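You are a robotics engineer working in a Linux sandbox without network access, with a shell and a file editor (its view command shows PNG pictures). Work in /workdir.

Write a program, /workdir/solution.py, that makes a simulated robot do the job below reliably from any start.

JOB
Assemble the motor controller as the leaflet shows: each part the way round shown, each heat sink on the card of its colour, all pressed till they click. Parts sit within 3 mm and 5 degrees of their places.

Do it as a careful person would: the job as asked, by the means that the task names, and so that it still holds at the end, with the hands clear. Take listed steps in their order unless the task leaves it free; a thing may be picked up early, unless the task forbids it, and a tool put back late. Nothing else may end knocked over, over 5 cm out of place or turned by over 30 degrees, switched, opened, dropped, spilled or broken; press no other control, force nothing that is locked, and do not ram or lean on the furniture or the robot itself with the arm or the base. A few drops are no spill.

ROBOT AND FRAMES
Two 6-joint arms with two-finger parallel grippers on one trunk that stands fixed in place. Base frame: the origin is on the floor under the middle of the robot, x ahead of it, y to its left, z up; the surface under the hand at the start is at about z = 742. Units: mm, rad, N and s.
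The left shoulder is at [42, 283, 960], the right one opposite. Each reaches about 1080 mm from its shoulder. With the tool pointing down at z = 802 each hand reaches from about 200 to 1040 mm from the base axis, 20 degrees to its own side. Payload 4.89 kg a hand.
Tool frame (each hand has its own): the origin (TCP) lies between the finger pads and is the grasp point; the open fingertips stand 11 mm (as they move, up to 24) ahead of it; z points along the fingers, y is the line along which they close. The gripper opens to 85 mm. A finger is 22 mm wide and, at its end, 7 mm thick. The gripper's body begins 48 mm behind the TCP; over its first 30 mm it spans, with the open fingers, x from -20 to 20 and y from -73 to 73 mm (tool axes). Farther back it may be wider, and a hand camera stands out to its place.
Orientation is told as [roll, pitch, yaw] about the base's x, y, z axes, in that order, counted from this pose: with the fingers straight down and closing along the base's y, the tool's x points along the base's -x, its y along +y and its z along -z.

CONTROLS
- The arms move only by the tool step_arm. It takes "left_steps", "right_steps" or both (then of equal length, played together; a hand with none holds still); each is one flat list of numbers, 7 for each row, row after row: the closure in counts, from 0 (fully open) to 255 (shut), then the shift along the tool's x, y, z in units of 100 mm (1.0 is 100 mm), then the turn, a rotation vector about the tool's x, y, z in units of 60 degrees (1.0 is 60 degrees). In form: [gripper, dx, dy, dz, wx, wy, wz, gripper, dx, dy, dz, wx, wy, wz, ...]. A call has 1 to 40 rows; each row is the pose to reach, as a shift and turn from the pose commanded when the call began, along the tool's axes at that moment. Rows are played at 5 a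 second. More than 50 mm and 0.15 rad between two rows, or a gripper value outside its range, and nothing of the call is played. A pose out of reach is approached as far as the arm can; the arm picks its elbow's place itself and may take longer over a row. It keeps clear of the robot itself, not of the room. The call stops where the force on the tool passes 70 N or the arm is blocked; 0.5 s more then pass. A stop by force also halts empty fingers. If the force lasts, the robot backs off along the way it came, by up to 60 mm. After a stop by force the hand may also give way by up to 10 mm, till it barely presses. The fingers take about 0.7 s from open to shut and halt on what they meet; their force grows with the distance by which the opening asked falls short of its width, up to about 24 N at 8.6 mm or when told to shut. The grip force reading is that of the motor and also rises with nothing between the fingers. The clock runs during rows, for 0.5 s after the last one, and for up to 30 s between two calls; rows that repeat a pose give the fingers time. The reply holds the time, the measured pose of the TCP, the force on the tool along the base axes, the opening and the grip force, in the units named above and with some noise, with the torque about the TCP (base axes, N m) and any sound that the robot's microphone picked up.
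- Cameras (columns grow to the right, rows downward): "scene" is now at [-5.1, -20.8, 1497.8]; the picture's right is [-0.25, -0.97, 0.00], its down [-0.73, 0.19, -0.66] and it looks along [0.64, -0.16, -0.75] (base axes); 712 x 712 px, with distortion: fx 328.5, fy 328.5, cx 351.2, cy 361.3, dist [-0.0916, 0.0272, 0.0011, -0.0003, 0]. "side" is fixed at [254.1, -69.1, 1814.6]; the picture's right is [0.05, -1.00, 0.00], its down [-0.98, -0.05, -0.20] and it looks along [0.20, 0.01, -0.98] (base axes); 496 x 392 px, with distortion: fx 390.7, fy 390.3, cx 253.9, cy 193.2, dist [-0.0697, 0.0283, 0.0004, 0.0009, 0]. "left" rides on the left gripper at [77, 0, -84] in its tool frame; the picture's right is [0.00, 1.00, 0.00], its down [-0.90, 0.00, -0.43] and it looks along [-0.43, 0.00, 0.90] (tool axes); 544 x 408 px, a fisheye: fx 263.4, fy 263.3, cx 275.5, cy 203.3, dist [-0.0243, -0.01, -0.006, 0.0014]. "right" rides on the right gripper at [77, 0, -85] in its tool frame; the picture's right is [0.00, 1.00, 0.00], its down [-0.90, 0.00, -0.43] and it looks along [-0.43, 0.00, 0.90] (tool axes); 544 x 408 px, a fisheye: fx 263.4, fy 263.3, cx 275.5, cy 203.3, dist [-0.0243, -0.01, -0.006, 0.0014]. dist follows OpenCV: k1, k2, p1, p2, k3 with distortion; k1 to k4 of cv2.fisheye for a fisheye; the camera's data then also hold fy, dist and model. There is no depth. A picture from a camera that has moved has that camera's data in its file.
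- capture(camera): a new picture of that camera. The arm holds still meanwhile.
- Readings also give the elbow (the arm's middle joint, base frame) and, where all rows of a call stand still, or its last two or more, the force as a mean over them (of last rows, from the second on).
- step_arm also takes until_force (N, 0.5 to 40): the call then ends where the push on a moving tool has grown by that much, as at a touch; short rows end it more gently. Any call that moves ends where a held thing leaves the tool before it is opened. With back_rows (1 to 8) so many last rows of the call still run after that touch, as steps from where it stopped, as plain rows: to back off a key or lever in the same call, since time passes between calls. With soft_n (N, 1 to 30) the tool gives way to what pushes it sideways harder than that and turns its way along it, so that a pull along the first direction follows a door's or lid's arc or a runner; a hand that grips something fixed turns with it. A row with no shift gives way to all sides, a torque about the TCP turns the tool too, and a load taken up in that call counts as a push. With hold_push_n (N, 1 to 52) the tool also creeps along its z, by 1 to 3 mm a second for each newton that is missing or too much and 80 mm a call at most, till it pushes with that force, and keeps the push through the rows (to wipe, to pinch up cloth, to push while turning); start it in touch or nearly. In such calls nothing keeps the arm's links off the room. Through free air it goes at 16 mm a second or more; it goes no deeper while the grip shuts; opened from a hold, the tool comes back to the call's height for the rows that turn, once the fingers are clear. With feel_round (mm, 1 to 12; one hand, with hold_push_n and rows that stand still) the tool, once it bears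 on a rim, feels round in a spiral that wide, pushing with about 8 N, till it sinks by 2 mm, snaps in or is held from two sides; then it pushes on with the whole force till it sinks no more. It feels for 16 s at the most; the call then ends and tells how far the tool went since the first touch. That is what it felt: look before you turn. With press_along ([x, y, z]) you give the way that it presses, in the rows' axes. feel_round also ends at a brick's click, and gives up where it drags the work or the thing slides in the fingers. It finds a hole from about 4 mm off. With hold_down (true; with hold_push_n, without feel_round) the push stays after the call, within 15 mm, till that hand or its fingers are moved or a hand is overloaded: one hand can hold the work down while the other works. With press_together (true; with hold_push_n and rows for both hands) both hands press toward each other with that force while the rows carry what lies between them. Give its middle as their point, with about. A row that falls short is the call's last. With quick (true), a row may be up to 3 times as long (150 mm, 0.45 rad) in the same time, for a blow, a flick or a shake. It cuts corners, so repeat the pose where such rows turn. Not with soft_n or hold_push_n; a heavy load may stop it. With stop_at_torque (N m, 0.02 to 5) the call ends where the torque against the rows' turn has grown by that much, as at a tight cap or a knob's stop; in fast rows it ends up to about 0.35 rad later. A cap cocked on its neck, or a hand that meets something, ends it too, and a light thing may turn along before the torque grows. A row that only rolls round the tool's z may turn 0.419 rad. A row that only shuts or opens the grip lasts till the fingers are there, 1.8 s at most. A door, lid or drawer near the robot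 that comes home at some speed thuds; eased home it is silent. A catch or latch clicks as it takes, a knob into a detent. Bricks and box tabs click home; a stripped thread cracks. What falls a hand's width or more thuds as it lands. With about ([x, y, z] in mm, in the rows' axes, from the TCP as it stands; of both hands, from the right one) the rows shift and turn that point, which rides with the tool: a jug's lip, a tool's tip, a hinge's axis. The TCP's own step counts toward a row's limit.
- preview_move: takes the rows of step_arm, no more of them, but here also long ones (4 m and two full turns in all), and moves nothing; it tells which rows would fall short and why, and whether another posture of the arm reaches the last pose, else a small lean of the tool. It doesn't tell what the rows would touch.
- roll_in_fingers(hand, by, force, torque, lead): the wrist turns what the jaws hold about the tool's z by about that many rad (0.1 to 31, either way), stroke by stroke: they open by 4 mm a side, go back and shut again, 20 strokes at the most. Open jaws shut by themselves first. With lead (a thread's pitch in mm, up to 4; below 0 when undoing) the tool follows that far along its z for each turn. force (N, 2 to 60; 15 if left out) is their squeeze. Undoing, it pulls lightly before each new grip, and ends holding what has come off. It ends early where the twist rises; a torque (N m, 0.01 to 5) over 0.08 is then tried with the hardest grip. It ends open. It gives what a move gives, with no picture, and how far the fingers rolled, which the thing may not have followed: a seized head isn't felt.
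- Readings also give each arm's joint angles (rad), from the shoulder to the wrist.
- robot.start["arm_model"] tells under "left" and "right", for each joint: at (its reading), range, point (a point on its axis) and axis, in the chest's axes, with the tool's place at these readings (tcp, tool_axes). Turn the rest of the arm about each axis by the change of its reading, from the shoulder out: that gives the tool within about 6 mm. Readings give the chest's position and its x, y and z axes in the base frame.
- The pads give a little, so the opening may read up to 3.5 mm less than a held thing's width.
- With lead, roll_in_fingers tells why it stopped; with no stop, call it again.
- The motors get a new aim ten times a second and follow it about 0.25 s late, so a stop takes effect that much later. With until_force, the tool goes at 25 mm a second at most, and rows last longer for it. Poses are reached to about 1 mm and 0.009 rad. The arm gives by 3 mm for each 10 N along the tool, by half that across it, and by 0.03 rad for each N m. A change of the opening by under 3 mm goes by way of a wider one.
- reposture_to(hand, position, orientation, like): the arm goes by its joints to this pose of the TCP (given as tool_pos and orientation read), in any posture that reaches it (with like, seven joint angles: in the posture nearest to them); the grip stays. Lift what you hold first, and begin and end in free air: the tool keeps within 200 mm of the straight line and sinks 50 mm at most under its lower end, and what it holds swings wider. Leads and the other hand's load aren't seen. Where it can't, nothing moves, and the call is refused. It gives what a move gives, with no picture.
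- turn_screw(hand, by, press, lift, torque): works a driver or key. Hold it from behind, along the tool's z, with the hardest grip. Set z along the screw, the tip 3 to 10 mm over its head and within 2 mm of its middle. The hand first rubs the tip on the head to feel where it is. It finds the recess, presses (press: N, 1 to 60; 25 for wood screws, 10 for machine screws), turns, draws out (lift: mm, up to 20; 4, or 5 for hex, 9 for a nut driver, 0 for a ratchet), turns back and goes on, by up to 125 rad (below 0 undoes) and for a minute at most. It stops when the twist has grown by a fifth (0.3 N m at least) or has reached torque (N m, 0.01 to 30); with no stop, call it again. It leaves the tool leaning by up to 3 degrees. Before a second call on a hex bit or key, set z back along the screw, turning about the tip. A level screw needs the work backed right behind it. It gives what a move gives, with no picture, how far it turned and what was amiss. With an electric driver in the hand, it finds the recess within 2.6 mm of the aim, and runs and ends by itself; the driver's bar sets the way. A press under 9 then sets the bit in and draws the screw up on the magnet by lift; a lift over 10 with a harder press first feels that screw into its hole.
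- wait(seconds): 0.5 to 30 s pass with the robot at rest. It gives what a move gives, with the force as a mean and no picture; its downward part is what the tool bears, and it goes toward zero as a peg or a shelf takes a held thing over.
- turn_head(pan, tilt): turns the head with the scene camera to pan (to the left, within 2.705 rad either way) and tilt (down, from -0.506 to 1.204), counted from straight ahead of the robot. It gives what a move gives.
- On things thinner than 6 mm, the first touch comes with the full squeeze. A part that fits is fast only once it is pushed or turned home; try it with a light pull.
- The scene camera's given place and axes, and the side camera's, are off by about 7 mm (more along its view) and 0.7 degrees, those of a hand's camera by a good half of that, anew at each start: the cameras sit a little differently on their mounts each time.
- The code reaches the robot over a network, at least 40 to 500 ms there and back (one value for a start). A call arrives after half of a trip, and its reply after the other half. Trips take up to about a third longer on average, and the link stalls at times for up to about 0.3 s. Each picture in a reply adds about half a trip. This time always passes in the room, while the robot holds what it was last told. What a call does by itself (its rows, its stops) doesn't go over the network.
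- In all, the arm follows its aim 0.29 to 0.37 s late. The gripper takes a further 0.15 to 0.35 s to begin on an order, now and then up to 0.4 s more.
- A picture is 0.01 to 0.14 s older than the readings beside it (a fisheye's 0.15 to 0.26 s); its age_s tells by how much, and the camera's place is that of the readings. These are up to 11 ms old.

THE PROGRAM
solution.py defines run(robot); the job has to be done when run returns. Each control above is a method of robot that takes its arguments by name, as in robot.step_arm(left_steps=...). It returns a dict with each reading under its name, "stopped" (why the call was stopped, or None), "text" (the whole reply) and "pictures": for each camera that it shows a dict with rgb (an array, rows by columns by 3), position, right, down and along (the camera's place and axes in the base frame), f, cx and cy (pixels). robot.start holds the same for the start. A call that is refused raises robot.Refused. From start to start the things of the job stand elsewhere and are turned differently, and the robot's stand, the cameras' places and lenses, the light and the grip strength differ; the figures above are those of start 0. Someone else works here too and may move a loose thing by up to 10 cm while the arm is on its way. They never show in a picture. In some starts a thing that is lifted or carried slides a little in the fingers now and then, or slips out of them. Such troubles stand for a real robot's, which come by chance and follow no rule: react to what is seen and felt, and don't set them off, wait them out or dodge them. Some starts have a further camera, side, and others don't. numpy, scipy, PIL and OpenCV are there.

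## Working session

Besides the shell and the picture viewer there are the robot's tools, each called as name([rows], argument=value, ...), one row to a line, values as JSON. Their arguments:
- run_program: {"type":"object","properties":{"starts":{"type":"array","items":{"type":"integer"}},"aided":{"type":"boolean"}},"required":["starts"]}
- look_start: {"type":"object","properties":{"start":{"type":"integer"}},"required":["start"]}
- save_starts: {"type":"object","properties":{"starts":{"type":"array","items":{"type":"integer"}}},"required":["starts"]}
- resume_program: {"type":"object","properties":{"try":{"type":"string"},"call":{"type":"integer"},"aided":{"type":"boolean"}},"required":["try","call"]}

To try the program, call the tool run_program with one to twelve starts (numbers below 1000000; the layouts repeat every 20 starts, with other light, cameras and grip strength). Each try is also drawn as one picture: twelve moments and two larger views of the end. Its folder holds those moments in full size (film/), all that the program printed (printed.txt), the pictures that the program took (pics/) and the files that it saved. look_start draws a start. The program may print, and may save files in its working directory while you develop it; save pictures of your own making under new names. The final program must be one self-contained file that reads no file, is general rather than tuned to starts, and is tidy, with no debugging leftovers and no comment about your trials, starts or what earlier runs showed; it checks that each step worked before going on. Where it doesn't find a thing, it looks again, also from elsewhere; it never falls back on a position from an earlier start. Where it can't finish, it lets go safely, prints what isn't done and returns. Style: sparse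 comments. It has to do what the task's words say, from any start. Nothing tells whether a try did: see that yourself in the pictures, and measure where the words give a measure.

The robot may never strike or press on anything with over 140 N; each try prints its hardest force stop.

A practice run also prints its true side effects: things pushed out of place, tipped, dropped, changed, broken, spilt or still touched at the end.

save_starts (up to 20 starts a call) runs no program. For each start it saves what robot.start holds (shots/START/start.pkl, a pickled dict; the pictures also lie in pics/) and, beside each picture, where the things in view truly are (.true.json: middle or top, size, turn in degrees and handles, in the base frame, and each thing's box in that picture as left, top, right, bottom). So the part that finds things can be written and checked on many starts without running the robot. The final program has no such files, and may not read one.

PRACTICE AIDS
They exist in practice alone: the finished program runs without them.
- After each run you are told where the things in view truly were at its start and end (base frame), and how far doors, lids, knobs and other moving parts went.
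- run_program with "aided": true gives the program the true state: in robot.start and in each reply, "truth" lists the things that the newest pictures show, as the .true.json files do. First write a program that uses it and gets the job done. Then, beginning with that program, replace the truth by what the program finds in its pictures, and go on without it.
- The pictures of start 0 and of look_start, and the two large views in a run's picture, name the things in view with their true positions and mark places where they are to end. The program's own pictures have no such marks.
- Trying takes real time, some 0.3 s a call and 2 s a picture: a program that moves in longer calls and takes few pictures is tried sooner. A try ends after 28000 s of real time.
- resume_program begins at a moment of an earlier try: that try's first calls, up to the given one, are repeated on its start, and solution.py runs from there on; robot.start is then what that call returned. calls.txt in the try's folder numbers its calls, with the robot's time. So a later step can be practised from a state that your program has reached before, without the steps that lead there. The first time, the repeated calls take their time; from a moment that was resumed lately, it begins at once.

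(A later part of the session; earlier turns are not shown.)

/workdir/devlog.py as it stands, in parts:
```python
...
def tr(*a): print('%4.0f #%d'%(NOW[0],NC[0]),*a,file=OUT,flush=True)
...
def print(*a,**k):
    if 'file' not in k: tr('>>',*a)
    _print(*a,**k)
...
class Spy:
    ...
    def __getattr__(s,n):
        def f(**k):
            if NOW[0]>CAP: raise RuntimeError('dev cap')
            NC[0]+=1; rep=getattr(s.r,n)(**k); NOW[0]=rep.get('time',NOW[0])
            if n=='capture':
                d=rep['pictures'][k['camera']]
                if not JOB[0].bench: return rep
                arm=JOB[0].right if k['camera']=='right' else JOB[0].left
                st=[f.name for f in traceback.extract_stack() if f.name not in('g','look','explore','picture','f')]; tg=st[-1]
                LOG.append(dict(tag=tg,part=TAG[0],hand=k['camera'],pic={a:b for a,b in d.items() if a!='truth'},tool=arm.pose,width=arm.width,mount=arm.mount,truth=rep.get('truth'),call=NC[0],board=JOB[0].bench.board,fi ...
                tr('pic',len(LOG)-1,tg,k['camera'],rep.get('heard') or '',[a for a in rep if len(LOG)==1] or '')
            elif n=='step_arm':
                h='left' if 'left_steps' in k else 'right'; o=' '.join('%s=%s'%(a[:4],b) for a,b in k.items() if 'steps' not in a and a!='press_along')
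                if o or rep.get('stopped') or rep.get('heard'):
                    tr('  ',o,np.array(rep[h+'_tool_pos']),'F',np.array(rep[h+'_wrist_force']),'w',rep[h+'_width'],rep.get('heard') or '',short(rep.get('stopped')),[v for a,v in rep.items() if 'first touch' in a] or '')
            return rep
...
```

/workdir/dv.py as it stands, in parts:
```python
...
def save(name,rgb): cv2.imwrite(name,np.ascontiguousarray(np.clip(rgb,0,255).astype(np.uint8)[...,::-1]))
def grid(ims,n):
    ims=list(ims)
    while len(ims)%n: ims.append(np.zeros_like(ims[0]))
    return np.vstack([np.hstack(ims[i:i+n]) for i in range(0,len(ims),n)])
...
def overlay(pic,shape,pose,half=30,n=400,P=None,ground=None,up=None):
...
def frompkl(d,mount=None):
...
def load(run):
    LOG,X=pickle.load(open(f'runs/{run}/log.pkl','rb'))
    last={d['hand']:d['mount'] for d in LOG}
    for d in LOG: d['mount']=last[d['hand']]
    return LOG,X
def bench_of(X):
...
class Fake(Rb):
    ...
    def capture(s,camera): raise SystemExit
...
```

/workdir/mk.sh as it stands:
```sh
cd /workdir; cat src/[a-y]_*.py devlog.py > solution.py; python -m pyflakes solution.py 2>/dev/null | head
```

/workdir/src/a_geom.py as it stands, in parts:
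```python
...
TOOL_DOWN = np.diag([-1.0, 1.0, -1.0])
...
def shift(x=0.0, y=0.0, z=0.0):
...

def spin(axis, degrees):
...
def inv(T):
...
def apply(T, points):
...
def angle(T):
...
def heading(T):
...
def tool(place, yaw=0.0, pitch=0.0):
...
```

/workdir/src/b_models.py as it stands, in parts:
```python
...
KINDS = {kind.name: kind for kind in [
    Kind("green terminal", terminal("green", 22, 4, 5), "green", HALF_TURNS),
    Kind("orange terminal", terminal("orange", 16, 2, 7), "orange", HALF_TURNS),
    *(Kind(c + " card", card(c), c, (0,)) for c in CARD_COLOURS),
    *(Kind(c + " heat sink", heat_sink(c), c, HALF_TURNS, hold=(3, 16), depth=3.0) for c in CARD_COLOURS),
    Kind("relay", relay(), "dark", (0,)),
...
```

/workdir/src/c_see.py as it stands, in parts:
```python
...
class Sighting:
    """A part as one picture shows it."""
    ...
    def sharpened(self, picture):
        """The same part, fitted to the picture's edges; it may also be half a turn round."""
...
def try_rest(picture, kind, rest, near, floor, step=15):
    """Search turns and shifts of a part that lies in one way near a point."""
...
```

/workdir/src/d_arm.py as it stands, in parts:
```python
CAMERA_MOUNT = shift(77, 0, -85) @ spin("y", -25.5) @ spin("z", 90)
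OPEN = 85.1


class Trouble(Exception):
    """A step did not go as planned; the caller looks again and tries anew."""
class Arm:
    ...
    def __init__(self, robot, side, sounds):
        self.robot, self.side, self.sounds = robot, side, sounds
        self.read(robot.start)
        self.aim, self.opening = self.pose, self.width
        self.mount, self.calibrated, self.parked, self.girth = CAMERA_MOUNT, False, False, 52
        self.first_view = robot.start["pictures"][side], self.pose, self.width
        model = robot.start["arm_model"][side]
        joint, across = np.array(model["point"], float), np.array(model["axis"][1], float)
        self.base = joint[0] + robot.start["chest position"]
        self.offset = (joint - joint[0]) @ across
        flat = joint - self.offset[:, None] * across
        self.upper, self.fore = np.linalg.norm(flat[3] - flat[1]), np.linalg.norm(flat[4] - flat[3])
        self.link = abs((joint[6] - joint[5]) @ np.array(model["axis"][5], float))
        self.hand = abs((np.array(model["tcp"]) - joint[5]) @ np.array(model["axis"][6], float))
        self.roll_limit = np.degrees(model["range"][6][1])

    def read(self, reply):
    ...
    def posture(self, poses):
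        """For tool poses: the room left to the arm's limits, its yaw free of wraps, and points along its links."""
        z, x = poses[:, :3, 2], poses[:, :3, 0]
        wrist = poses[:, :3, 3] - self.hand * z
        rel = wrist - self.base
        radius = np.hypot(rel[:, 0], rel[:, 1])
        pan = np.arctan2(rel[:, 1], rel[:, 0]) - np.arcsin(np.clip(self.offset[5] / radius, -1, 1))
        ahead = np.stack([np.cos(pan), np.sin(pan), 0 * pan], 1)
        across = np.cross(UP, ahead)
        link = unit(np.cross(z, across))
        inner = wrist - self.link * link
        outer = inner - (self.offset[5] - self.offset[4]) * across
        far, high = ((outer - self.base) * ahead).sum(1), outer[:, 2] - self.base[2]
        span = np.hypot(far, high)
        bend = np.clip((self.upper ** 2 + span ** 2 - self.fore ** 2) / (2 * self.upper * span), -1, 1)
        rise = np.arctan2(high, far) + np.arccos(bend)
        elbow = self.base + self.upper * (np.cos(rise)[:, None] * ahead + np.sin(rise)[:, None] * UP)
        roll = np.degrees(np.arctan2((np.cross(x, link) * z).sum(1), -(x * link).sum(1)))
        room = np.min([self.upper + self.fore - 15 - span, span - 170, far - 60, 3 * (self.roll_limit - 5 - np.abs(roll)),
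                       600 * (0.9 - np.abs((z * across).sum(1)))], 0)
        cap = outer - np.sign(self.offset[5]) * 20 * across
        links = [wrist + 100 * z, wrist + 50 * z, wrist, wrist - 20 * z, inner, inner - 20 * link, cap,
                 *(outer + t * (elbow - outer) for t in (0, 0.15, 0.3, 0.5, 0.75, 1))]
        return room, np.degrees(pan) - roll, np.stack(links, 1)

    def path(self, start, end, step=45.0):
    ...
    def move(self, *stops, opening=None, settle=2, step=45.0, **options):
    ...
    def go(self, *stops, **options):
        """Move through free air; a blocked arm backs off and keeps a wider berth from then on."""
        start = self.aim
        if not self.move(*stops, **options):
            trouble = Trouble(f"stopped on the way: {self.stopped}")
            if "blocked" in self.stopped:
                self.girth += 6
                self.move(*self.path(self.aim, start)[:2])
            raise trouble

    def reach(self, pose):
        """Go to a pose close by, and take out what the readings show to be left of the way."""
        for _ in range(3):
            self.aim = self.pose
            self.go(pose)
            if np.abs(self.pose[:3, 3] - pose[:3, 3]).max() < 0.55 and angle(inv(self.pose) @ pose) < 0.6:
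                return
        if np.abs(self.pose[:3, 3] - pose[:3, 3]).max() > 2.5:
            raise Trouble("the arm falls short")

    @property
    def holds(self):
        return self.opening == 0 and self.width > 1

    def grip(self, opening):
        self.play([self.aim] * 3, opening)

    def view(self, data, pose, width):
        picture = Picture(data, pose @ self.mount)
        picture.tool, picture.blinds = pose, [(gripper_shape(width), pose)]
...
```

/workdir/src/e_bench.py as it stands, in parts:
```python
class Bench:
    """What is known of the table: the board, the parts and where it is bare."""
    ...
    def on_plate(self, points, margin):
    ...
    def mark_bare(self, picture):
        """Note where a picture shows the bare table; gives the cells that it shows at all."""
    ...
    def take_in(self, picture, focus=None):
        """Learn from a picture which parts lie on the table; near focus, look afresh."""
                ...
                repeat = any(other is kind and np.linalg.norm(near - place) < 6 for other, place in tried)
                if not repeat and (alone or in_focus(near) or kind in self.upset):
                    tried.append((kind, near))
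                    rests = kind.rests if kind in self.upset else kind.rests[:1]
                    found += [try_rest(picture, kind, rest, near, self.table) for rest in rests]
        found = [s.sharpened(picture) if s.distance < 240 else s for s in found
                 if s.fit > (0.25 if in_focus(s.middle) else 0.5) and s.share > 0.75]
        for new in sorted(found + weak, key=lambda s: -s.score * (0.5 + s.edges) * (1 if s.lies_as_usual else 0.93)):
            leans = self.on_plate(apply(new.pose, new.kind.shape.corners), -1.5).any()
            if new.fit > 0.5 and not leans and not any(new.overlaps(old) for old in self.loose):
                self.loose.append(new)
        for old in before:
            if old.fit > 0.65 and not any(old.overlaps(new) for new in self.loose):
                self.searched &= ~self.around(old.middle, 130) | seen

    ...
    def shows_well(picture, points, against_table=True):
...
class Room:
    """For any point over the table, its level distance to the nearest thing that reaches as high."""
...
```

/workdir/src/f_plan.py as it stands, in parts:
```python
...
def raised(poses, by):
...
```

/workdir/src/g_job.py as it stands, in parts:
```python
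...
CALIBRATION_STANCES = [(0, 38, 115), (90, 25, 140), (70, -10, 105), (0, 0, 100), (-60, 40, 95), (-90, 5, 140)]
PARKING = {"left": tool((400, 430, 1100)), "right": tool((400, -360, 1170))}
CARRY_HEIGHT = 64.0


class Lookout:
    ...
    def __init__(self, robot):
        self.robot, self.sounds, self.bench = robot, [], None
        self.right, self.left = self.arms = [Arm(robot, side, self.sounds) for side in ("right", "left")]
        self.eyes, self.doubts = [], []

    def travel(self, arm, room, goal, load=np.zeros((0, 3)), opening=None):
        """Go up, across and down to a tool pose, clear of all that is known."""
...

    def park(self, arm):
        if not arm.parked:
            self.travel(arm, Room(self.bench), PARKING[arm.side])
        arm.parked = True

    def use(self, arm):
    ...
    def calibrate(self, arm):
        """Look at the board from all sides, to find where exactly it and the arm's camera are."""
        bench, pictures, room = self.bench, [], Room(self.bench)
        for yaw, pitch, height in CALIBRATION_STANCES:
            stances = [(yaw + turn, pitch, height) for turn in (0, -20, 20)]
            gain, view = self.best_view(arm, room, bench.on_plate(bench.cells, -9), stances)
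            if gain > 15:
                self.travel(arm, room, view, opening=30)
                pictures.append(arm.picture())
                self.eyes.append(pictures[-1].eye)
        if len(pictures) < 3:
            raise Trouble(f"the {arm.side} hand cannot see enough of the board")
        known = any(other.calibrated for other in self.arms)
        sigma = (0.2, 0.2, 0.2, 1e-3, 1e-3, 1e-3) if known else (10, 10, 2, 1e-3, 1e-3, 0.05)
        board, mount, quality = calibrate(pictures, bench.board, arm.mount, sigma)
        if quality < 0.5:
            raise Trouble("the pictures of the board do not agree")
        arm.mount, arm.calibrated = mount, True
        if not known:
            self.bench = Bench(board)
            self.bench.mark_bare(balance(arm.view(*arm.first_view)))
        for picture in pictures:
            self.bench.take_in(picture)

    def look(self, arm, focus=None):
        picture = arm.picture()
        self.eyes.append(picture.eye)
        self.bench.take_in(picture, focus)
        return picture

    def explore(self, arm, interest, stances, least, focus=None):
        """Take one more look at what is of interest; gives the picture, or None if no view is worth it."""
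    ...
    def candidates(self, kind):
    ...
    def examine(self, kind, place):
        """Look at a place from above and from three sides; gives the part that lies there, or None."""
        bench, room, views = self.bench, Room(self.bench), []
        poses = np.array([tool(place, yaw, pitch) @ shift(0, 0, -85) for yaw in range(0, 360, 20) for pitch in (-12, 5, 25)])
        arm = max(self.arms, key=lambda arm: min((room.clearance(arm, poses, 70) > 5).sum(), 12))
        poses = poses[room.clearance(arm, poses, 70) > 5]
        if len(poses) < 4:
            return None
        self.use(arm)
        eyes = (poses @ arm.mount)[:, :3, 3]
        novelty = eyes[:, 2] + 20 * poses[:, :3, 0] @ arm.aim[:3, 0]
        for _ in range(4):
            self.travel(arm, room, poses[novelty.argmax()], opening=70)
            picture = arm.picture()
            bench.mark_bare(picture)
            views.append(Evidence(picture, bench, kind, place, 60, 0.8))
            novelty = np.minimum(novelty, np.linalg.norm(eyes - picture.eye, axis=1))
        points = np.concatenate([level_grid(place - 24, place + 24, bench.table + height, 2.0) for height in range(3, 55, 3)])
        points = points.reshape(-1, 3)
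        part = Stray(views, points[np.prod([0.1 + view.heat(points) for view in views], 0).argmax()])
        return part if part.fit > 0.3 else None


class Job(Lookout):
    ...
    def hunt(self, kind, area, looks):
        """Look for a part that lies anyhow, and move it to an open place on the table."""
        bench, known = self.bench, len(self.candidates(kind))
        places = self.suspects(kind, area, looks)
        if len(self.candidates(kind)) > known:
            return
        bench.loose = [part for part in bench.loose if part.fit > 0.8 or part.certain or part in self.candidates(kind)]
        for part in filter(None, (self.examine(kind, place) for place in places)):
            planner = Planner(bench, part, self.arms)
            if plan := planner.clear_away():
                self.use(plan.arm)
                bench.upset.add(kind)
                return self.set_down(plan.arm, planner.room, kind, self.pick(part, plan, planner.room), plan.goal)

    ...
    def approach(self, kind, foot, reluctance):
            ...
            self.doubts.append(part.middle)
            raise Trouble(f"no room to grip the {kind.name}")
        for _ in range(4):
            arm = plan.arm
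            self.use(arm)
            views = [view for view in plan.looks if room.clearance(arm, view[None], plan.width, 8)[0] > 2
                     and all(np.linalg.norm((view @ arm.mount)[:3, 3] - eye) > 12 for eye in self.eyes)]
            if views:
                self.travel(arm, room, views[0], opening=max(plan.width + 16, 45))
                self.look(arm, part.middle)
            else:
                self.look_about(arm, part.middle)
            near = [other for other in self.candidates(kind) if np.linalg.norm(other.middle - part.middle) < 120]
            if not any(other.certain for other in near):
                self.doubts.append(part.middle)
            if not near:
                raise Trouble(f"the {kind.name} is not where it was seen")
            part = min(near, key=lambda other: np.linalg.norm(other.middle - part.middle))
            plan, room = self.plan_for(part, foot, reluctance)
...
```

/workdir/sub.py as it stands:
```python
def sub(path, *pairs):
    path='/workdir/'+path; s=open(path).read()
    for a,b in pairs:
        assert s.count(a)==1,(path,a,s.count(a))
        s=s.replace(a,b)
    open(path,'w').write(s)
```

```bash
cd /workdir; cat > t27.py <<'E'
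from dv import *
LOG,X=load('018_start15'); k=KINDS['relay']; ims=[]
pose=shift(571,-110.5,742.1)@spin('z',-163)@k.rests[0]
b=bench_of(X)
for i in (58,59,60,103,132,133):
    d=LOG[i]; p=frompkl(d); b.mark_bare(p)
    s=try_rest(p,k,k.rests[0],apply(pose,k.shape.centre),742.1); s2=s.sharpened(p)
    t=Sighting(k,pose,p,s.patch).sharpened(p)
    print(i,s.middle,heading(s.pose),'fit %.2f share %.2f -> %.2f e %.2f'%(s.fit,s.share,s2.fit,s2.edges),s.distance,'true: fit %.2f e %.2f'%(t.fit,t.edges),t.middle)
    ims.append(np.vstack([overlay(p,k.shape,s2.pose,50,330)]))
LOG,X=load('018_start16'); k=KINDS['red card']
pose=shift(710,-88,742.1)@spin('z',-166)@k.rests[0]
b=bench_of(X); b.fitted=b.fitted[:4]; n=0
for i,d in enumerate(LOG[:90]):
    p=frompkl(d); b.mark_bare(p)
    if not Bench.shows_well(p,pose[None,:3,3],False)[0] or (np.linalg.norm(p.eye-pose[:3,3])>280): continue
    s=try_rest(p,k,k.rests[0],apply(pose,k.shape.centre),742.1); s2=s.sharpened(p)
    t=Sighting(k,pose,p,s.patch).sharpened(p)
    print(i,d['tag'],s.middle,heading(s.pose),'fit %.2f share %.2f -> %.2f e %.2f'%(s.fit,s.share,s2.fit,s2.edges),s.distance,'true: fit %.2f e %.2f'%(t.fit,t.edges),t.middle)
    n+=1
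    if len(ims)<12 and n%2: ims.append(overlay(p,k.shape,s2.pose,70,330))
save('v.png',grid(ims,4))
E
python t27.py
```

```text
58 [ 571.82 -110.5   756.15] -165.00000000000003 fit 0.79 share 1.00 -> 0.86 e 0.76 202.00166137967412 true: fit 0.88 e 0.79 [ 571.28 -110.7   756.15]
59 [ 571.83 -110.5   756.15] -165.00000000000003 fit 0.80 share 1.00 -> 0.79 e 0.62 188.2565389479737 true: fit 0.79 e 0.64 [ 571.44 -111.24  756.15]
60 [ 571.65 -111.    756.15] -165.00000000000003 fit 0.88 share 1.00 -> 0.98 e 0.78 200.56527373841263 true: fit 0.98 e 0.78 [ 570.85 -110.69  756.15]
103 [ 572.48 -109.79  756.15] -160.00000000000003 fit 0.74 share 1.00 -> 0.81 e 0.73 204.65687080792398 true: fit 0.79 e 0.72 [ 571.5  -110.69  756.15]
132 [ 574.76 -116.76  756.15] 145.0 fit 0.64 share 1.00 -> 0.60 e 0.27 206.22172866216013 true: fit 0.86 e 0.51 [ 570.88 -110.5   756.15]
133 [ 574.22 -117.7   756.15] 135.0 fit 0.63 share 1.00 -> 0.61 e 0.24 213.565606836768 true: fit 0.83 e 0.46 [ 570.55 -110.41  756.15]
0 calibrate [712.24 -88.29 750.1 ] -165.00000000000003 fit 0.79 share 0.99 -> 0.90 e 0.78 265.0134972302839 true: fit 0.90 e 0.78 [710.58 -88.45 750.07]
1 calibrate [711.06 -88.37 750.1 ] -170.0 fit 0.82 share 0.55 -> 0.92 e 0.78 248.2688150699003 true: fit 0.92 e 0.78 [710.85 -87.95 750.1 ]
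9 search [712.39 -87.04 750.1 ] -170.0 fit 0.78 share 1.00 -> 0.83 e 0.67 245.61643276774447 true: fit 0.83 e 0.67 [710.63 -87.35 750.09]
15 search [711.15 -87.87 750.1 ] -170.0 fit 0.92 share 0.92 -> 1.00 e 0.77 255.46312421003054 true: fit 1.00 e 0.77 [709.92 -87.96 750.08]
19 search [713.71 -87.9  750.1 ] -170.0 fit 0.69 share 0.97 -> 0.77 e 0.74 270.8584484898611 true: fit 0.77 e 0.74 [711.17 -88.   750.09]
20 calibrate [711.47 -88.63 750.1 ] -170.0 fit 0.89 share 0.81 -> 1.00 e 0.79 234.4149441019581 true: fit 1.00 e 0.79 [710.57 -87.77 750.09]
23 calibrate [711.51 -88.5  750.1 ] -170.0 fit 0.78 share 0.89 -> 0.79 e 0.71 232.19470756080702 true: fit 0.79 e 0.71 [710.35 -87.61 750.1 ]
39 approach [711.57 -87.89 750.1 ] -165.00000000000003 fit 0.90 share 0.92 -> 0.95 e 0.74 264.6353905986351 true: fit 0.95 e 0.75 [710.92 -87.28 750.08]
42 insert [711.45 -86.58 750.1 ] -160.00000000000003 fit 0.75 share 0.37 -> 0.86 e 0.75 210.15895121086098 true: fit 0.82 e 0.72 [710.32 -88.   750.09]
44 insert [712.76 -87.26 750.1 ] -170.0 fit 0.81 share 0.79 -> 0.86 e 0.71 228.6117326923001 true: fit 0.85 e 0.66 [710.56 -87.75 750.1 ]
48 search [711.2  -87.96 750.1 ] -170.0 fit 0.90 share 0.91 -> 0.94 e 0.72 256.75988571035737 true: fit 0.94 e 0.72 [710.   -87.95 750.09]
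54 search [713.15 -87.99 750.1 ] -170.0 fit 0.73 share 1.00 -> 0.87 e 0.78 255.8339641267084 true: fit 0.86 e 0.78 [710.83 -87.76 750.08]
55 search [711.2  -88.12 750.1 ] -170.0 fit 0.90 share 0.91 -> 0.96 e 0.72 266.4735992080104 true: fit 0.96 e 0.72 [709.82 -88.05 750.08]
61 search [712.45 -87.32 750.1 ] -165.00000000000003 fit 0.88 share 0.95 -> 1.00 e 0.78 260.0625812605543 true: fit 1.00 e 0.78 [710.57 -87.31 750.09]
66 search [711.13 -88.12 750.1 ] -165.00000000000003 fit 0.88 share 0.95 -> 0.92 e 0.71 247.92716987397003 true: fit 0.92 e 0.71 [709.84 -88.05 750.08]
77 suspects [712.5  -88.05 750.1 ] -165.00000000000003 fit 0.75 share 1.00 -> 0.81 e 0.70 251.03783481954758 true: fit 0.81 e 0.70 [710.56 -87.66 750.1 ]
78 examine [711.51 -87.53 750.1 ] -165.00000000000003 fit 0.80 share 1.00 -> 0.81 e 0.68 251.1552194734033 true: fit 0.81 e 0.68 [710.45 -87.42 750.09]
79 examine [711.59 -87.41 750.1 ] -170.0 fit 0.90 share 0.92 -> 0.97 e 0.73 189.7080671972404 true: fit 0.96 e 0.72 [710.22 -87.85 750.07]
80 examine [712.19 -88.39 750.1 ] -170.0 fit 0.77 share 0.98 -> 0.79 e 0.70 190.2403835765697 true: fit 0.79 e 0.70 [710.49 -87.61 750.06]
81 examine [720.04 -86.02 750.1 ] -175.00000000000003 fit 0.56 share 1.00 -> 0.59 e 0.21 181.86103551927235 true: fit 0.76 e 0.61 [710.32 -87.39 750.08]
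82 examine [711.52 -87.6  750.1 ] -165.00000000000003 fit 0.77 share 1.00 -> 0.86 e 0.74 216.1566279277514 true: fit 0.86 e 0.74 [710.28 -87.24 750.08]
83 examine [712.19 -88.37 750.1 ] -170.0 fit 0.82 share 0.98 -> 0.91 e 0.78 230.8407207230826 true: fit 0.90 e 0.78 [710.82 -88.1  750.08]
84 examine [711.54 -88.63 750.1 ] -170.0 fit 0.87 share 0.93 -> 0.90 e 0.70 220.05627759090586 true: fit 0.90 e 0.70 [710.44 -88.34 750.1 ]
85 examine [712.75 -87.29 750.1 ] -165.00000000000003 fit 0.76 share 1.00 -> 0.74 e 0.67 218.3594225057677 true: fit 0.73 e 0.67 [710.9  -87.51 750.1 ]
86 examine [712.27 -88.07 750.1 ] -165.00000000000003 fit 0.79 share 1.00 -> 0.87 e 0.74 215.88687502626178 true: fit 0.86 e 0.73 [710.57 -87.54 750.09]
87 examine [712.45 -87.58 750.1 ] -170.0 fit 0.75 share 0.99 -> 0.89 e 0.78 214.7890360214647 true: fit 0.89 e 0.78 [710.64 -87.69 750.07]
88 examine [710.  -88.  750.1] -165.00000000000003 fit 0.94 share 0.88 -> 0.95 e 0.70 228.48391509398368 true: fit 0.95 e 0.70 [709.83 -87.93 750.07]
89 examine [718.14 -86.5  750.1 ] 180.0 fit 0.63 share 1.00 -> 0.64 e 0.24 221.7772673312649 true: fit 0.83 e 0.64 [710.1  -87.56 750.08]
```

View /workdir/v.png

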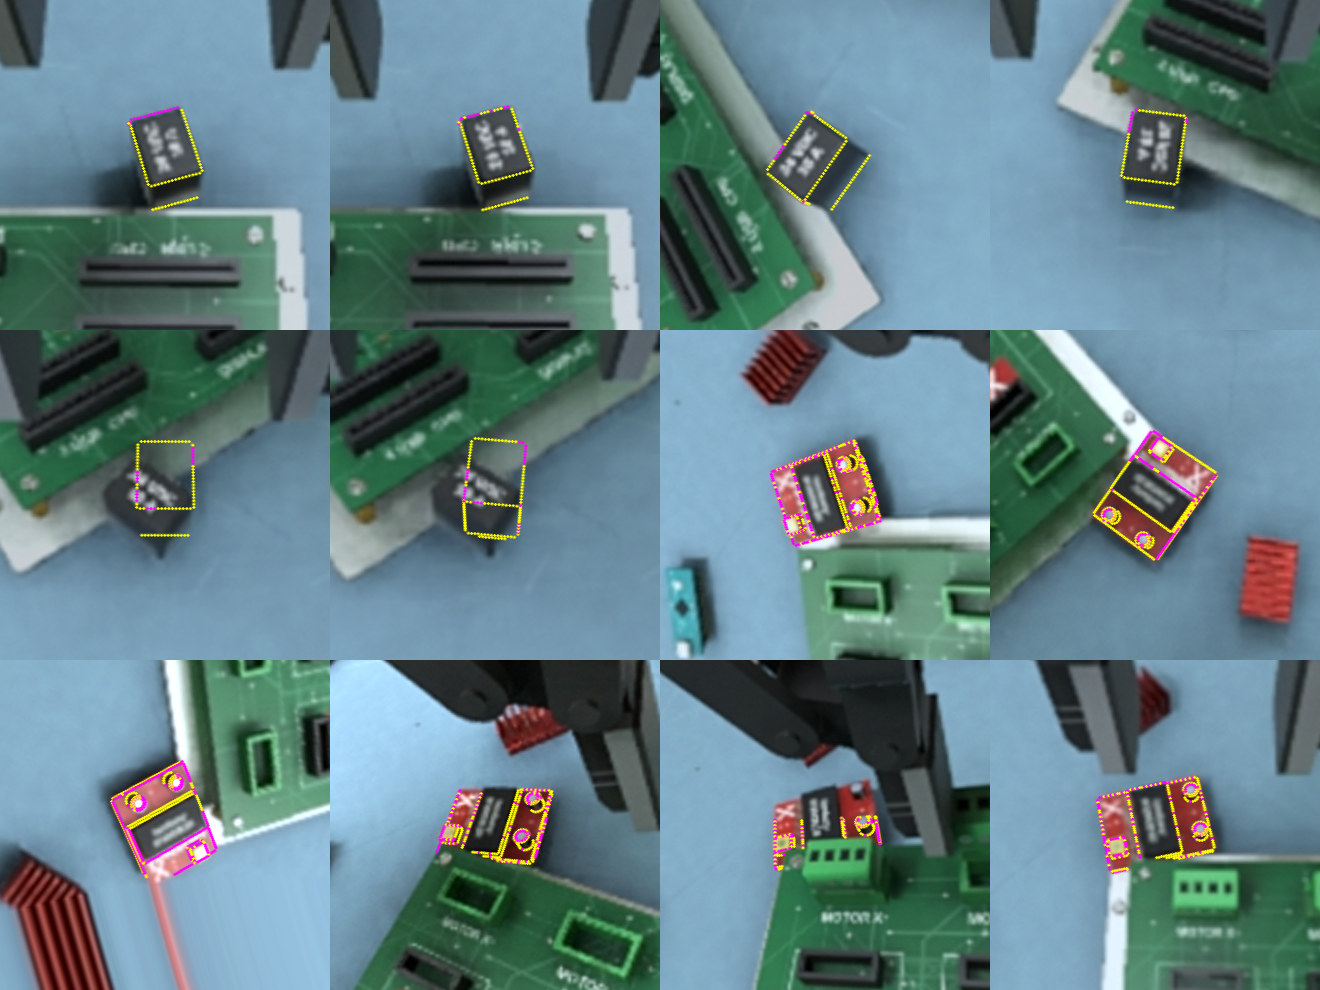

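```bash
cd /workdir; awk '/clear_away right sc 2.10/,0' runs/018_start16/trace.txt | head -8 | cut -c1-200;  awk '/clear_away right sc 1.76/,0' runs/018_start16/trace.txt | head -30 | cut -c1-200; python t21.py 018; for s in 4 6 9 11 12 14; do grep "end cpu" runs/018_start$s/trace.txt; grep -c "pic .* search" runs/018_start$s/trace.txt; done
```

```text
 766 #255 clear_away right sc 2.10 w 46 lean 3 tilt 0 at [710.9 -88.1 769.9] to [435.5  20.5] up [0. 0. 1.]
 782 #259   reach [710.9 -88.1 805.9] err [ 0.4 -0.1  0.1] [-0.1  0.2  0. ]
 783 #260    unti=5 [710.7 -88.9 791.1] F [0.6 0.5 0.1] w 58.8   
 784 #261    unti=5 [710.7 -88.9 791.1] F [-1.  -0.3 -0.3] w 58.8   
 786 #262 >> TROUBLE the hand was held up over the red card
 788 #264 pic 90 search right  
 802 #266 pic 91 search right  
 821 #268 pic 92 search right  
1626 #423 clear_away right sc 1.76 w 54 lean 3 tilt 18 at [711.2 -87.5 768.6] to [435.5  20.5] up [0. 0. 1.]
1643 #427   reach [711.2 -87.5 804.6] err [ 0.1 -0.2 -0.4] [ 0.  -0.1  0. ]
1645 #428    unti=5 [710.7 -87.6 768.6] F [0.3 1.1 0.1] w 67.0   
1647 #429   picked w 52.0
1658 #433    unti=2 [434.7  20.1 769.6] F [ 0.1 -0.4  1.3] w 52.0  touch 
1664 #438 pic 166 look_about right  
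1664 #438 plan [434.1  19.7 749.8] fit 1.00 e 0.78 d 187 up 1.00 yaw 17 right direct sc 1.88 w 34 lean 0/0 tip [0.  0.  3.3]
1682 #440 pic 167 approach right  
1682 #440 plan [433.8  20.  749.8] fit 1.00 e 0.77 d 198 up 1.00 yaw 17 right direct sc 1.90 w 34 lean 0/0 tip [0.  0.  3.3]
1703 #443   reach [433.8  20.  804.2] err [0.5 0.5 0.2] [ 0.2 -0.1  0.3]
1706 #444    unti=5 [433.9  21.6 768.9] F [-0.6  0.2  0.2] w 47.2   
1707 #445   picked w 33.9
1717 #449 pic 168 insert right  
1717 #449   grip moved [-0.4 -0.1 -0.5] [-0.5  1.   0.1] q 0.49
1720 #451   reach [ 629.4 -110.   801.9] err [0.4 0.2 0.2] [-0.3  0.  -0.2]
1722 #452    unti=4 [ 629.1 -109.6  797. ] F [ 0.9  0.2 -1.3] w 33.9  touch 
1729 #453    hold=14 feel=3 [ 629.3 -110.3  794.3] F [-0.7  1.1  2.3] w 33.9  it sank and bears again, or is held from two sides [[0.2, -0.9, -2.0]]
1731 #454    hold=20 [ 629.1 -110.   791.8] F [-6.  -0.8 20.8] w 33.9 snap  
1734 #456   board q 0.77
1734 #456 ===== purple card (-42, 12, 0.5) cpu 998 450
1734 #456 plan [804.  116.6 749.8] fit 0.92 e 0.50 d 302 up 1.00 yaw -100 right direct sc 1.36 w 34 lean 8/7 tip [0.  0.7 4.3]
1739 #459 pic 169 approach right  
1739 #459 plan [805.2 116.9 749.8] fit 0.72 e 0.60 d 201 up 1.00 yaw -100 right direct sc 1.36 w 34 lean 8/7 tip [-0.   0.7  4.3]
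1754 #464   reach [802.9 117.3 805.1] err [-0.1  0.9 -0.7] [ 0.2  0.1 -0.2]
1757 #465    unti=5 [803.6 116.7 769. ] F [0.3 0.6 0.3] w 46.8   
1759 #466   picked w 33.9
1764 #470 pic 170 insert right  
1764 #470   grip moved [ 0.3 -0.1  0.1] [-0.1  1.   0.1] q 0.49
1767 #472   reach [ 625.5 -157.8  802.5] err [-0.5  0.1 -0.2] [ 0.1 -0.1  0.2]
1769 #473    unti=4 [ 625.7 -158.   797.7] F [ 0.9  0.4 -1.2] w 33.9  touch 
green terminal   n 24 first 16 feel 8 h20 0 pop 0 presshome 0 sank [-0.3  0.1 -6.7] [0.6 0.5 0.4] F [-4.  -2.4 13.7] [2.  1.4 1. ]
orange terminal  n 8 first 6 feel 2 h20 1 pop 0 presshome 0 sank [-0.2  0.6 -7.1] [0.6 0.2 0.1] F [-4.2  0.  14.9] [0.7 1.2 0.5]
card             n 24 first 0 feel 19 h20 3 pop 0 presshome 1 sank [-0.2  0.1 -6.2] [0.6 0.6 1.6] F [-4.  -0.7 12.4] [1.3 0.9 2. ]
heat sink        n 24 first 24 feel 0 h20 0 pop 3 presshome 3 sank   F [-4.5 -2.  13.9] [1.5 1.9 0.9]
relay            n 23 first 0 feel 17 h20 4 pop 0 presshome 0 sank [ 0.2 -0.1 -6.5] [1.2 0.9 1.2] F [-1.4 -1.1 10.6] [1.6 1.7 0.5]
fuse             n 14 first 0 feel 14 h20 0 pop 0 presshome 0 sank [-0.7  0.3 -5.9] [0.3 0.5 0.7] F  
display          n 7 first 0 feel 7 h20 1 pop 0 presshome 1 sank [-0.2 -0.1 -6.7] [0.6 0.3 1.2] F  
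processor        n 7 first 0 feel 7 h20 1 pop 0 presshome 0 sank [-0.4 -0.3 -5.2] [0.4 0.6 0.9] F  
knob             n 14 first 7 feel 6 h20 0 pop 1 presshome 1 sank [-0.3  0.1 -9.4] [0.3 0.7 1. ] F [-4.3 -0.  14. ] [1.7 2.8 1.3]
1004 #443 end cpu 225
13
 986 #465 end cpu 195
8
 843 #400 end cpu 169
3
 938 #456 end cpu 198
12
 844 #394 end cpu 169
1
 806 #386 end cpu 162
6
```

```bash
cd /workdir; sed -n '250,262p' runs/018_start16/calls.txt; awk '/^ 694 #231 suspects/,0' runs/018_start16/trace.txt | head -22 | cut -c1-150; cat > probe3.py <<'E'

np.set_printoptions(precision=2,suppress=True,linewidth=200)
def run(robot):
    print({k:v for k,v in robot.start.items() if k not in('pictures','truth','arm_model','text')})
    print(robot.start['text'][:900])
    r=robot.preview_move(right_steps=[80,0,0,0.15,0,0,0,80,0,0,0.3,0,0,0]); print(r['text'][:1200])
    robot.capture(camera='scene')
E
cp probe3.py solution.py; sed -i '1i import numpy as np' solution.py
```

```text
250 755.3 s step_arm
251 755.3 s capture
252 761.9 s step_arm
253 762.0 s capture
254 765.9 s step_arm
255 766.0 s capture
256 777.8 s step_arm
257 779.1 s step_arm
258 780.5 s step_arm
259 781.8 s step_arm
260 783.1 s step_arm
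261 784.1 s step_arm
262 785.6 s step_arm
 694 #231 suspects red card [array([715.5, -91.5, 746.8]), array([ 715.5, -115.5,  781.8]), array([699.5, -67.5, 781.8])]
 708 #233 pic 78 examine right  
 710 #235 pic 79 examine right  
 715 #237 pic 80 examine right  
 722 #239 pic 81 examine right  
 722 #239 stray [715.5 -93.5 750.8] [710.3 -87.8 750.4] [0. 0. 1.] fit 0.28
 729 #241 pic 82 examine right  
 737 #243 pic 83 examine right  
 740 #245 pic 84 examine right  
 746 #247 pic 85 examine right  
 746 #247 stray [713.5 -93.5 747.8] [710.  -87.5 749.8] [0. 0. 1.] fit 0.29
 752 #249 pic 86 examine right  
 755 #251 pic 87 examine right  
 762 #253 pic 88 examine right  
 766 #255 pic 89 examine right  
 766 #255 stray [713.5 -91.5 753.8] [710.  -88.1 750.4] [ 0. -0.  1.] fit 0.34
 766 #255 clear_away right sc 2.10 w 46 lean 3 tilt 0 at [710.9 -88.1 769.9] to [435.5  20.5] up [0. 0. 1.]
 782 #259   reach [710.9 -88.1 805.9] err [ 0.4 -0.1  0.1] [-0.1  0.2  0. ]
 783 #260    unti=5 [710.7 -88.9 791.1] F [0.6 0.5 0.1] w 58.8   
 784 #261    unti=5 [710.7 -88.9 791.1] F [-1.  -0.3 -0.3] w 58.8   
 786 #262 >> TROUBLE the hand was held up over the red card
 788 #264 pic 90 search right  
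```

resume_program(try="018_start16", call=260, aided=true)

```text
start 16: the program ran to its end; ended at 783 s after 2 calls; force stops 0; side effects: none; picture: runs/019_start16/film.png
truly, at the start (base frame, mm): red driver card middle [710.0, -88.0, 750.0], turned -166.0 degrees; red heat sink middle [768.0, -75.0, 750.0], turned 131.0 degrees; purple driver card middle [805.0, 117.0, 750.0], turned -99.0 degrees; purple heat sink middle [477.0, -67.0, 750.0], turned 104.0 degrees; blue driver card middle [403.0, -119.0, 750.0], turned -72.0 degrees; blue heat sink middle [523.0, -3.0, 750.0], turned -106.0 degrees; green terminal block middle [488.0, -273.0, 752.0], turned -20.0 degrees; green terminal block middle [764.0, -218.0, 752.0], turned 132.0 degrees; green terminal block middle [443.0, -440.0, 752.0], turned -158.0 degrees; orange terminal block middle [684.0, -375.0, 752.0], turned 77.0 degrees; black relay middle [693.0, -446.0, 756.0], turned 124.0 degrees; black relay middle [704.0, -582.0, 756.0], turned -79.0 degrees; black relay middle [485.0, -128.0, 756.0], turned -162.0 degrees; red blade fuse middle [756.0, -552.0, 744.0], turned 130.0 degrees; yellow blade fuse middle [793.0, -185.0, 744.0], turned -161.0 degrees; processor module middle [653.0, 2.0, 749.0], turned -1.0 degrees
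truly, at the end (base frame, mm): red driver card middle [710.0, -88.0, 750.0], turned -166.0 degrees; red heat sink middle [768.0, -75.0, 750.0], turned 131.0 degrees; purple driver card middle [805.0, 117.0, 750.0], turned -99.0 degrees; purple heat sink middle [477.0, -67.0, 750.0], turned 104.0 degrees; blue driver card middle [403.0, -119.0, 750.0], turned -72.0 degrees; blue heat sink middle [523.0, -3.0, 750.0], turned -106.0 degrees; green terminal block middle [673.0, -206.0, 775.0], turned -90.0 degrees; green terminal block middle [673.0, -110.0, 775.0], turned 90.0 degrees; green terminal block middle [673.0, -158.0, 775.0], turned -90.0 degrees; orange terminal block middle [673.0, -276.0, 775.0], turned 90.0 degrees; black relay middle [693.0, -446.0, 756.0], turned 124.0 degrees; black relay middle [704.0, -582.0, 756.0], turned -79.0 degrees; black relay middle [485.0, -128.0, 756.0], turned -162.0 degrees; red blade fuse middle [756.0, -552.0, 744.0], turned 130.0 degrees; yellow blade fuse middle [793.0, -185.0, 744.0], turned -161.0 degrees; processor module middle [653.0, 2.0, 749.0], turned -1.0 degrees
{'stopped': None, 'time': 783.1, 'left_tool_pos': [494.0, -401.9, 889.2], 'left_orientation': [0.058, 0.51, -3.022], 'left_wrist_force': [0.8, 0.0, 0.5], 'left_torque': [-0.01, -0.01, 0.01], 'left_width': 29.6, 'left_grip_force': 0.0, 'left_joint angles': [1.051, 1.145, 0.0, 0.585, 2.0, 2.011, -2.047], 'left_elbow': [247.2, 80.1, 1134.0], 'right_tool_pos': [710.7, -89.1, 791.3], 'right_orientation': [0.014, 0.045, 0.258], 'right_wrist_force': [0.5, 0.7, -0.4], 'right_torque': [0.03, -0.01, 0.0], 'right_width': 58.8, 'right_grip_force': 0.2, 'right_joint angles': [0.281, 0.796, 0.0, 1.37, 2.121, 1.555, 0.023], 'right_elbow': [348.0, -329.1, 1256.4],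 'right hand out of reach, approached as far as the arm can': 'row 1 (row 1: the arm would meet the other arm; short by 21.0 mm and 0.0 rad)', "right joints allow a turn about the tool's z of": [2.967, -2.967], 'chest position': [0.1, 0.2, 960.0], 'chest axes': [[1.0, 0.0, 0.0], [0.0, 1.0, 0.0], [0.0, 0.0, 1.0]], 'head pan, tilt': [-0.262, 0.948]}
time: 783.1
left_tool_pos: [494.0, -401.9, 889.2]
left_orientation: [0.058, 0.51, -3.022]
left_wrist_force: [0.8, 0.0, 0.5]
left_torque: [-0.01, -0.01, 0.01]
left_width: 29.6
left_grip_force: 0.0
left_joint angles: [1.051, 1.145, 0.0, 0.585, 2.0, 2.011, -2.047]
left_elbow: [247.2, 80.1, 1134.0]
right_tool_pos: [710.7, -89.1, 791.3]
right_orientation: [0.014, 0.045, 0.258]
right_wrist_force: [0.5, 0.7, -0.4]
right_torque: [0.03, -0.01, 0.0]
right_width: 58.8
right_grip_force: 0.2
right_joint angles: [0.281, 0.796, 0.0, 1.37, 2.121, 1.555, 0.023]
right_elbow: [348.0, -329.1, 1256.4]
right hand out of reach, approached as far as the arm can: row 1 (row 1: the arm would meet the other arm; short by 21.0 mm and 0.0 rad)
right joints allow a turn about the tool's z of: [2.967, -2.967]
chest position: [0.1, 0.2, 960.0]
chest axes: [[1.0, 0.0, 0.0], [0.0, 1.0, 0.0], [0.0, 0.0, 1.0]]
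head pan, ti
right hand would fall short: row 1, 2 (row 1: the arm would meet the other arm; short by 15.0 mm and 0.0 rad; no clear posture reaches the last pose from here; it does with the tool turned by [0.14, 0.227, 0.0] rad about the base axes)
```

```bash
cd /workdir; grep -h -A1 "stray" runs/01[48]_*/trace.txt | grep "stray\|clear_away" | cut -c1-130
```

```text
1008 #378 stray [ 689.5 -177.5  777.9] [ 688.2 -172.1  768.4] [-0.  -0.1  1. ] fit -0.68
1032 #386 stray [ 679.5 -221.5  762.9] [ 688.6 -239.8  777.5] [-0.6  0.1  0.8] fit -0.54
1064 #395 stray [ 691.5 -131.5  774.9] [ 687.3 -131.1  773.9] [-0.1 -0.   1. ] fit -0.64
 740 #311 stray [ 677.5 -153.5  778.1] [ 678.2 -151.7  779.8] [ 0.8 -0.3  0.5] fit 0.69
 740 #311 clear_away None
1100 #420 stray [ 677.5 -155.5  778.1] [ 675.  -154.2  781.2] [-0.  -0.7 -0.7] fit 0.75
1100 #420 clear_away right sc 1.47 w 40 lean 26 tilt 25 at [ 686.4 -159.6  799.9] to [495.5 -49.5] up [-0.  0. -1.]
 784 #325 stray [ 677.5 -155.5  778.1] [ 677.8 -155.1  783.6] [-0.1 -0.9 -0.5] fit 0.70
 784 #325 clear_away right sc 2.07 w 32 lean 7 tilt 0 at [ 678.  -157.5  804.7] to [495.5  18.5] up [ 0. -1.  0.]
1529 #594 stray [731.5 -31.5 757.1] [732.6 -32.5 755.2] [-1.   0.1  0. ] fit -0.76
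 732 #299 stray [ 577.5 -103.5  774.9] [ 580.9 -106.2  770.2] [-0.9 -0.3  0.2] fit 0.64
 732 #299 clear_away None
 758 #318 stray [ 677.5 -107.5  780.7] [ 676.2 -106.1  780.1] [-0.8  0.3  0.5] fit 0.59
 758 #318 clear_away right sc 1.44 w 30 lean 2 tilt 18 at [ 666.3 -113.   800.4] to [423.5 -69.5] up [-1. -0.  0.]
1016 #401 stray [681.5 -93.5 789.7] [681.  -92.  787.1] [ 0.5  0.7 -0.5] fit 0.63
1016 #401 clear_away right sc 1.59 w 18 lean 33 tilt 0 at [665.7 -86.1 809.1] to [415.5 -61.5] up [0. 1. 0.]
1267 #486 stray [677.5 -89.5 780.7] [678.7 -92.3 784.4] [-0.4  0.8 -0.3] fit 0.64
1267 #486 clear_away right sc 1.62 w 31 lean 32 tilt 25 at [676.4 -81.7 801.6] to [415.5 -61.5] up [0. 1. 0.]
 994 #376 stray [ 671.5 -129.5  790. ] [ 680.4 -128.8  779.5] [0.1 0.1 1. ] fit -0.73
1026 #385 stray [ 689.5 -177.5  772. ] [ 685.4 -173.8  766.3] [-0.1  0.   1. ] fit -0.58
1840 #538 stray [ 689.5 -179.5  775. ] [ 683.6 -176.5  776.6] [ 0.1  0.  -1. ] fit -0.56
1864 #546 stray [ 575.5 -103.5  763. ] [ 572.1 -111.   756.2] [-0.   0.1  1. ] fit 0.02
1896 #555 stray [ 571.5 -103.5  760. ] [ 571.3 -110.9  755.4] [0. 0. 1.] fit 0.01
2139 #585 stray [ 889.5 -411.5  748. ] [ 893.2 -406.4  742.4] [0.5 0.6 0.7] fit 0.25
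2163 #593 stray [ 887.5 -409.5  751. ] [ 896.8 -407.8  744.4] [-0.5 -0.7  0.5] fit 0.45
2163 #593 clear_away None
2192 #602 stray [881.5  -3.5 745. ] [885.7 -11.9 739.6] [0.5 0.5 0.7] fit 0.34
2192 #602 clear_away None
 722 #239 stray [715.5 -93.5 750.8] [710.3 -87.8 750.4] [0. 0. 1.] fit 0.28
 746 #247 stray [713.5 -93.5 747.8] [710.  -87.5 749.8] [0. 0. 1.] fit 0.29
 766 #255 stray [713.5 -91.5 753.8] [710.  -88.1 750.4] [ 0. -0.  1.] fit 0.34
 766 #255 clear_away right sc 2.10 w 46 lean 3 tilt 0 at [710.9 -88.1 769.9] to [435.5  20.5] up [0. 0. 1.]
1626 #423 stray [713.5 -93.5 750.8] [710.4 -87.9 749.7] [0. 0. 1.] fit 0.30
1626 #423 clear_away right sc 1.76 w 54 lean 3 tilt 18 at [711.2 -87.5 768.6] to [435.5  20.5] up [0. 0. 1.]
```

```bash
cd /workdir; cat > ed.py <<'E'
from sub import sub
sub('src/e_bench.py',
("""            leans = self.on_plate(apply(new.pose, new.kind.shape.corners), -1.5).any()
""","""            corners = apply(new.pose, new.kind.shape.corners)
            leans = self.on_plate(corners[corners[:, 2] < self.table + 5.5], -2).any()
"""))
sub('src/d_arm.py',
("""OPEN = 85.1
""","""PARKING = {"left": tool((400, 430, 1100)), "right": tool((400, -360, 1170))}
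OPEN = 85.1
"""),
("""        self.roll_limit = np.degrees(model["range"][6][1])
""","""        self.roll_limit, self.neighbour = np.degrees(model["range"][6][1]), np.zeros((1, 3))
"""),
("""        return room, np.degrees(pan) - roll, np.stack(links, 1)
""","""        apart = np.linalg.norm(np.stack([poses[:, :3, 3], *links[::2]], 1)[:, :, None] - self.neighbour, axis=3)
        return np.minimum(room, apart.min((1, 2)) - 175), np.degrees(pan) - roll, np.stack(links, 1)

    def keep_clear_of(self, other):
        parked = PARKING[other.side]
        self.neighbour = np.vstack([parked[:3, 3], other.base, other.posture(parked[None])[2][0, ::2]])
"""),
("""            raise trouble

    def reach""","""            raise trouble
        if np.linalg.norm(self.pose[:3, 3] - stops[-1][:3, 3]) > 10 or angle(inv(self.pose) @ stops[-1]) > 5:
            raise Trouble("the arm falls short")

    def reach"""),
("""                return
        if np.abs(self.pose[:3, 3] - pose[:3, 3]).max() > 2.5:
            raise Trouble("the arm falls short")
""","""                break
"""))
sub('src/g_job.py',
("""PARKING = {"left": tool((400, 430, 1100)), "right": tool((400, -360, 1170))}
""",""),
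("""        self.eyes, self.doubts = [], []

""","""        self.right.keep_clear_of(self.left)
        self.left.keep_clear_of(self.right)
        self.eyes, self.doubts = [], []

"""),
("""    def park(self, arm):
        if not arm.parked:
            self.travel(arm, Room(self.bench), PARKING[arm.side])
        arm.parked = True
""","""    def visit(self, arm, room, view, opening=30):
        \"\"\"Take a picture from a tool pose, or from as near to it as the arm gets.\"\"\"
        try:
            self.travel(arm, room, view, opening=opening)
        except Trouble:
            self.eyes.append((view @ arm.mount)[:3, 3])
        picture = arm.picture()
        self.eyes.append(picture.eye)
        return picture

    def park(self, arm):
        if not arm.parked:
            try:
                self.travel(arm, Room(self.bench), PARKING[arm.side])
            except Trouble:
                arm.move(raised(arm.aim, max(self.bench.table + 200 - arm.aim[2, 3], 0)))
                arm.reposture(PARKING[arm.side])
        arm.parked = True
"""),
("""                self.travel(arm, room, view, opening=30)
                pictures.append(arm.picture())
                self.eyes.append(pictures[-1].eye)
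""","""                pictures.append(self.visit(arm, room, view))
"""),
("""    def look(self, arm, focus=None):
        picture = arm.picture()
        self.eyes.append(picture.eye)
        self.bench.take_in(picture, focus)
        return picture

""",""),
("""        self.travel(arm, room, view, opening=30)
        return self.look(arm, focus)
""","""        picture = self.visit(arm, room, view)
        self.bench.take_in(picture, focus)
        return picture
"""),
("""            self.travel(arm, room, poses[novelty.argmax()], opening=70)
            picture = arm.picture()
            bench.mark_bare(picture)
""","""            picture = self.visit(arm, room, poses[novelty.argmax()], 70)
            bench.mark_bare(picture)
"""),
("""np.linalg.norm(eyes - picture.eye, axis=1))
""","""np.linalg.norm(eyes - eyes[novelty.argmax()], axis=1))
"""),
("part.fit > 0.3 else None","part.fit > 0.25 else None"),
("""        bench.loose = [part for part in bench.loose if part.fit > 0.8 or part.certain or part in self.candidates(kind)]
""","""        others = [part for part in bench.loose if part.kind is not kind and (part.fit > 0.8 or part.certain)]
        bench.loose = others + self.candidates(kind)
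"""),
("""                self.travel(arm, room, views[0], opening=max(plan.width + 16, 45))
                self.look(arm, part.middle)
""","""                bench.take_in(self.visit(arm, room, views[0], max(plan.width + 16, 45)), part.middle)
"""))
sub('src/d_arm.py',
("""    @property
    def holds""","""    def reposture(self, pose):
        \"\"\"Go to a pose by the joints, in the posture that the arm had at the start.\"\"\"
        turn = Rotation.from_matrix(pose[:3, :3] @ TOOL_DOWN).as_euler("xyz")
        try:
            self.read(self.robot.reposture_to(hand=self.side, position=pose[:3, 3].tolist(), orientation=turn.tolist(),
                                              like=list(self.robot.start[self.side + "_joint angles"])))
        except self.robot.Refused as why:
            raise Trouble(f"move refused: {why}")
        self.aim = self.pose

    @property
    def holds"""))
sub('devlog.py',
("""                if o or rep.get('stopped') or rep.get('heard'):
""","""                for a,v in rep.items():
                    if 'out of reach' in a: tr('  SHORT',h,np.array(rep[h+'_tool_pos']),str(v)[:150])
                if o or rep.get('stopped') or rep.get('heard'):
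"""),
("('g','look','explore','picture','f')","('g','visit','explore','picture','f')"))
E
python ed.py; sh mk.sh; python t16.py 2>&1 | tail -20; cat t17.py | head -30
```

```text
013_start2 relay [(array([ 896.46, -399.45,  756.48]), array([0., 0., 1.]), -55, np.float64(0.88))]
    right direct sc 2.08 w 22 lean 0/0 tip [ 0.  0. 11.] 0.8 209
    right table [495.5 -49.5] sc 3.15 w 24 lean 0/0 tip [0.   0.   3.05] 0 2.2 210
013_start2 red fuse [(array([ 884.74, -474.01,  744.5 ]), array([0.  , 1.  , 0.05]), -55, np.float64(0.94))]
    right table [495.5  -40.01] sc 1.44 w 26 lean 16/16 tip [ 5.51  1.55 11.29] 6.6 228
    right table [495.5  -40.01] sc 1.44 w 26 lean 16/16 tip [ 5.51  1.55 11.29] 18 0.8 251
013_start3 green terminal [(array([ 835.95, -424.77,  752.64]), array([0., 0., 1.]), 15, np.float64(0.71))]
    right direct sc 1.56 w 22 lean 8/8 tip [-0.   -3.37 11.92] 0.8 276
    right table [395.5 -49.5] sc 2.22 w 29 lean 23/23 tip [-0.54 -2.64 12.21] 18 1.9 276
013_start3 red fuse [(array([ 749.68, -267.65,  744.16]), array([0.  , 1.  , 0.05]), 0, np.float64(0.95))]
    right table [466.01  60.5 ] sc 1.90 w 18 lean 2/2 tip [-0.   -1.   12.61] 6.2 277
    right table [395.5  -40.01] sc 2.55 w 21 lean 3/3 tip [-0.  -1.   9.5] 0 1.1 277
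013_start15 red fuse [(array([ 709.44, -335.85,  744.09]), array([0.  , 1.  , 0.06]), 179, np.float64(0.81))]
    right table [556.01  10.5 ] sc 0.71 w 18 lean 33/33 tip [ 0.    2.73 13.43] 4.8 277
    right table [495.5  -40.01] sc 2.02 w 21 lean 12/12 tip [0.   0.4  0.29] 0 0.9 277
013_start4 red heat sink [(array([494.8 ,  13.74, 757.29]), array([ 1., -0.,  0.]), 95, np.float64(0.94)), (array([ 805.23, -329.23,  750.29]), array([ 0.,  0., -1.]), -180, np.float64(0.62))]
    right table [495.5 -49.5] sc 2.72 w 20 lean 52/38 tip [-5.42  0.    7.36] 2.0 277
    right table [503.5 -49.5] sc 2.85 w 22 lean 0/0 tip [-12.  -0.   8.] 0 4.5 277
from dv import *
# dry run of hunt code on stored pictures
LOG,X=load('013_start19'); b=bench_of(X)
P=[d for d in LOG if d['tag']!='insert' and d['hand']=='right' and 95<d['call']<600]
b.fitted=[(KINDS[n],f) for n,f in P[-1]['fitted']]
R=Fake(19,False); job=Job(R); job.bench=b; job.right.calibrated=True; job.right.mount=P[0]['mount']; job.left.parked=True
def picture(self=job.right):
    d=min(P,key=lambda d:np.linalg.norm((d['tool']@d['mount'])[:3,3]-(self.pose@self.mount)[:3,3])+100*(not Bench.shows_well(frompkl(d),np.array([[753.,-183,775]]),False)[0])); P[:]=[e for e in P if e is not d]; print('pic',d['call'],self.pose[:3,3]); return frompkl(d)
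job.right.picture=picture
k=KINDS['green terminal']; b.loose=[p for p in b.loose if p.kind is not k]
t=time.time(); S=job.suspects(k,b.on_plate(b.cells,25),3); print(S,time.time()-t,rss())
p=job.examine(k,S[0]); print(p and (p.middle,p.pose[2,:3],p.fit),time.time()-t)
from t12 import show
r=Planner(b,p,job.arms).clear_away(); print(show(p,r),time.time()-t,rss())
```

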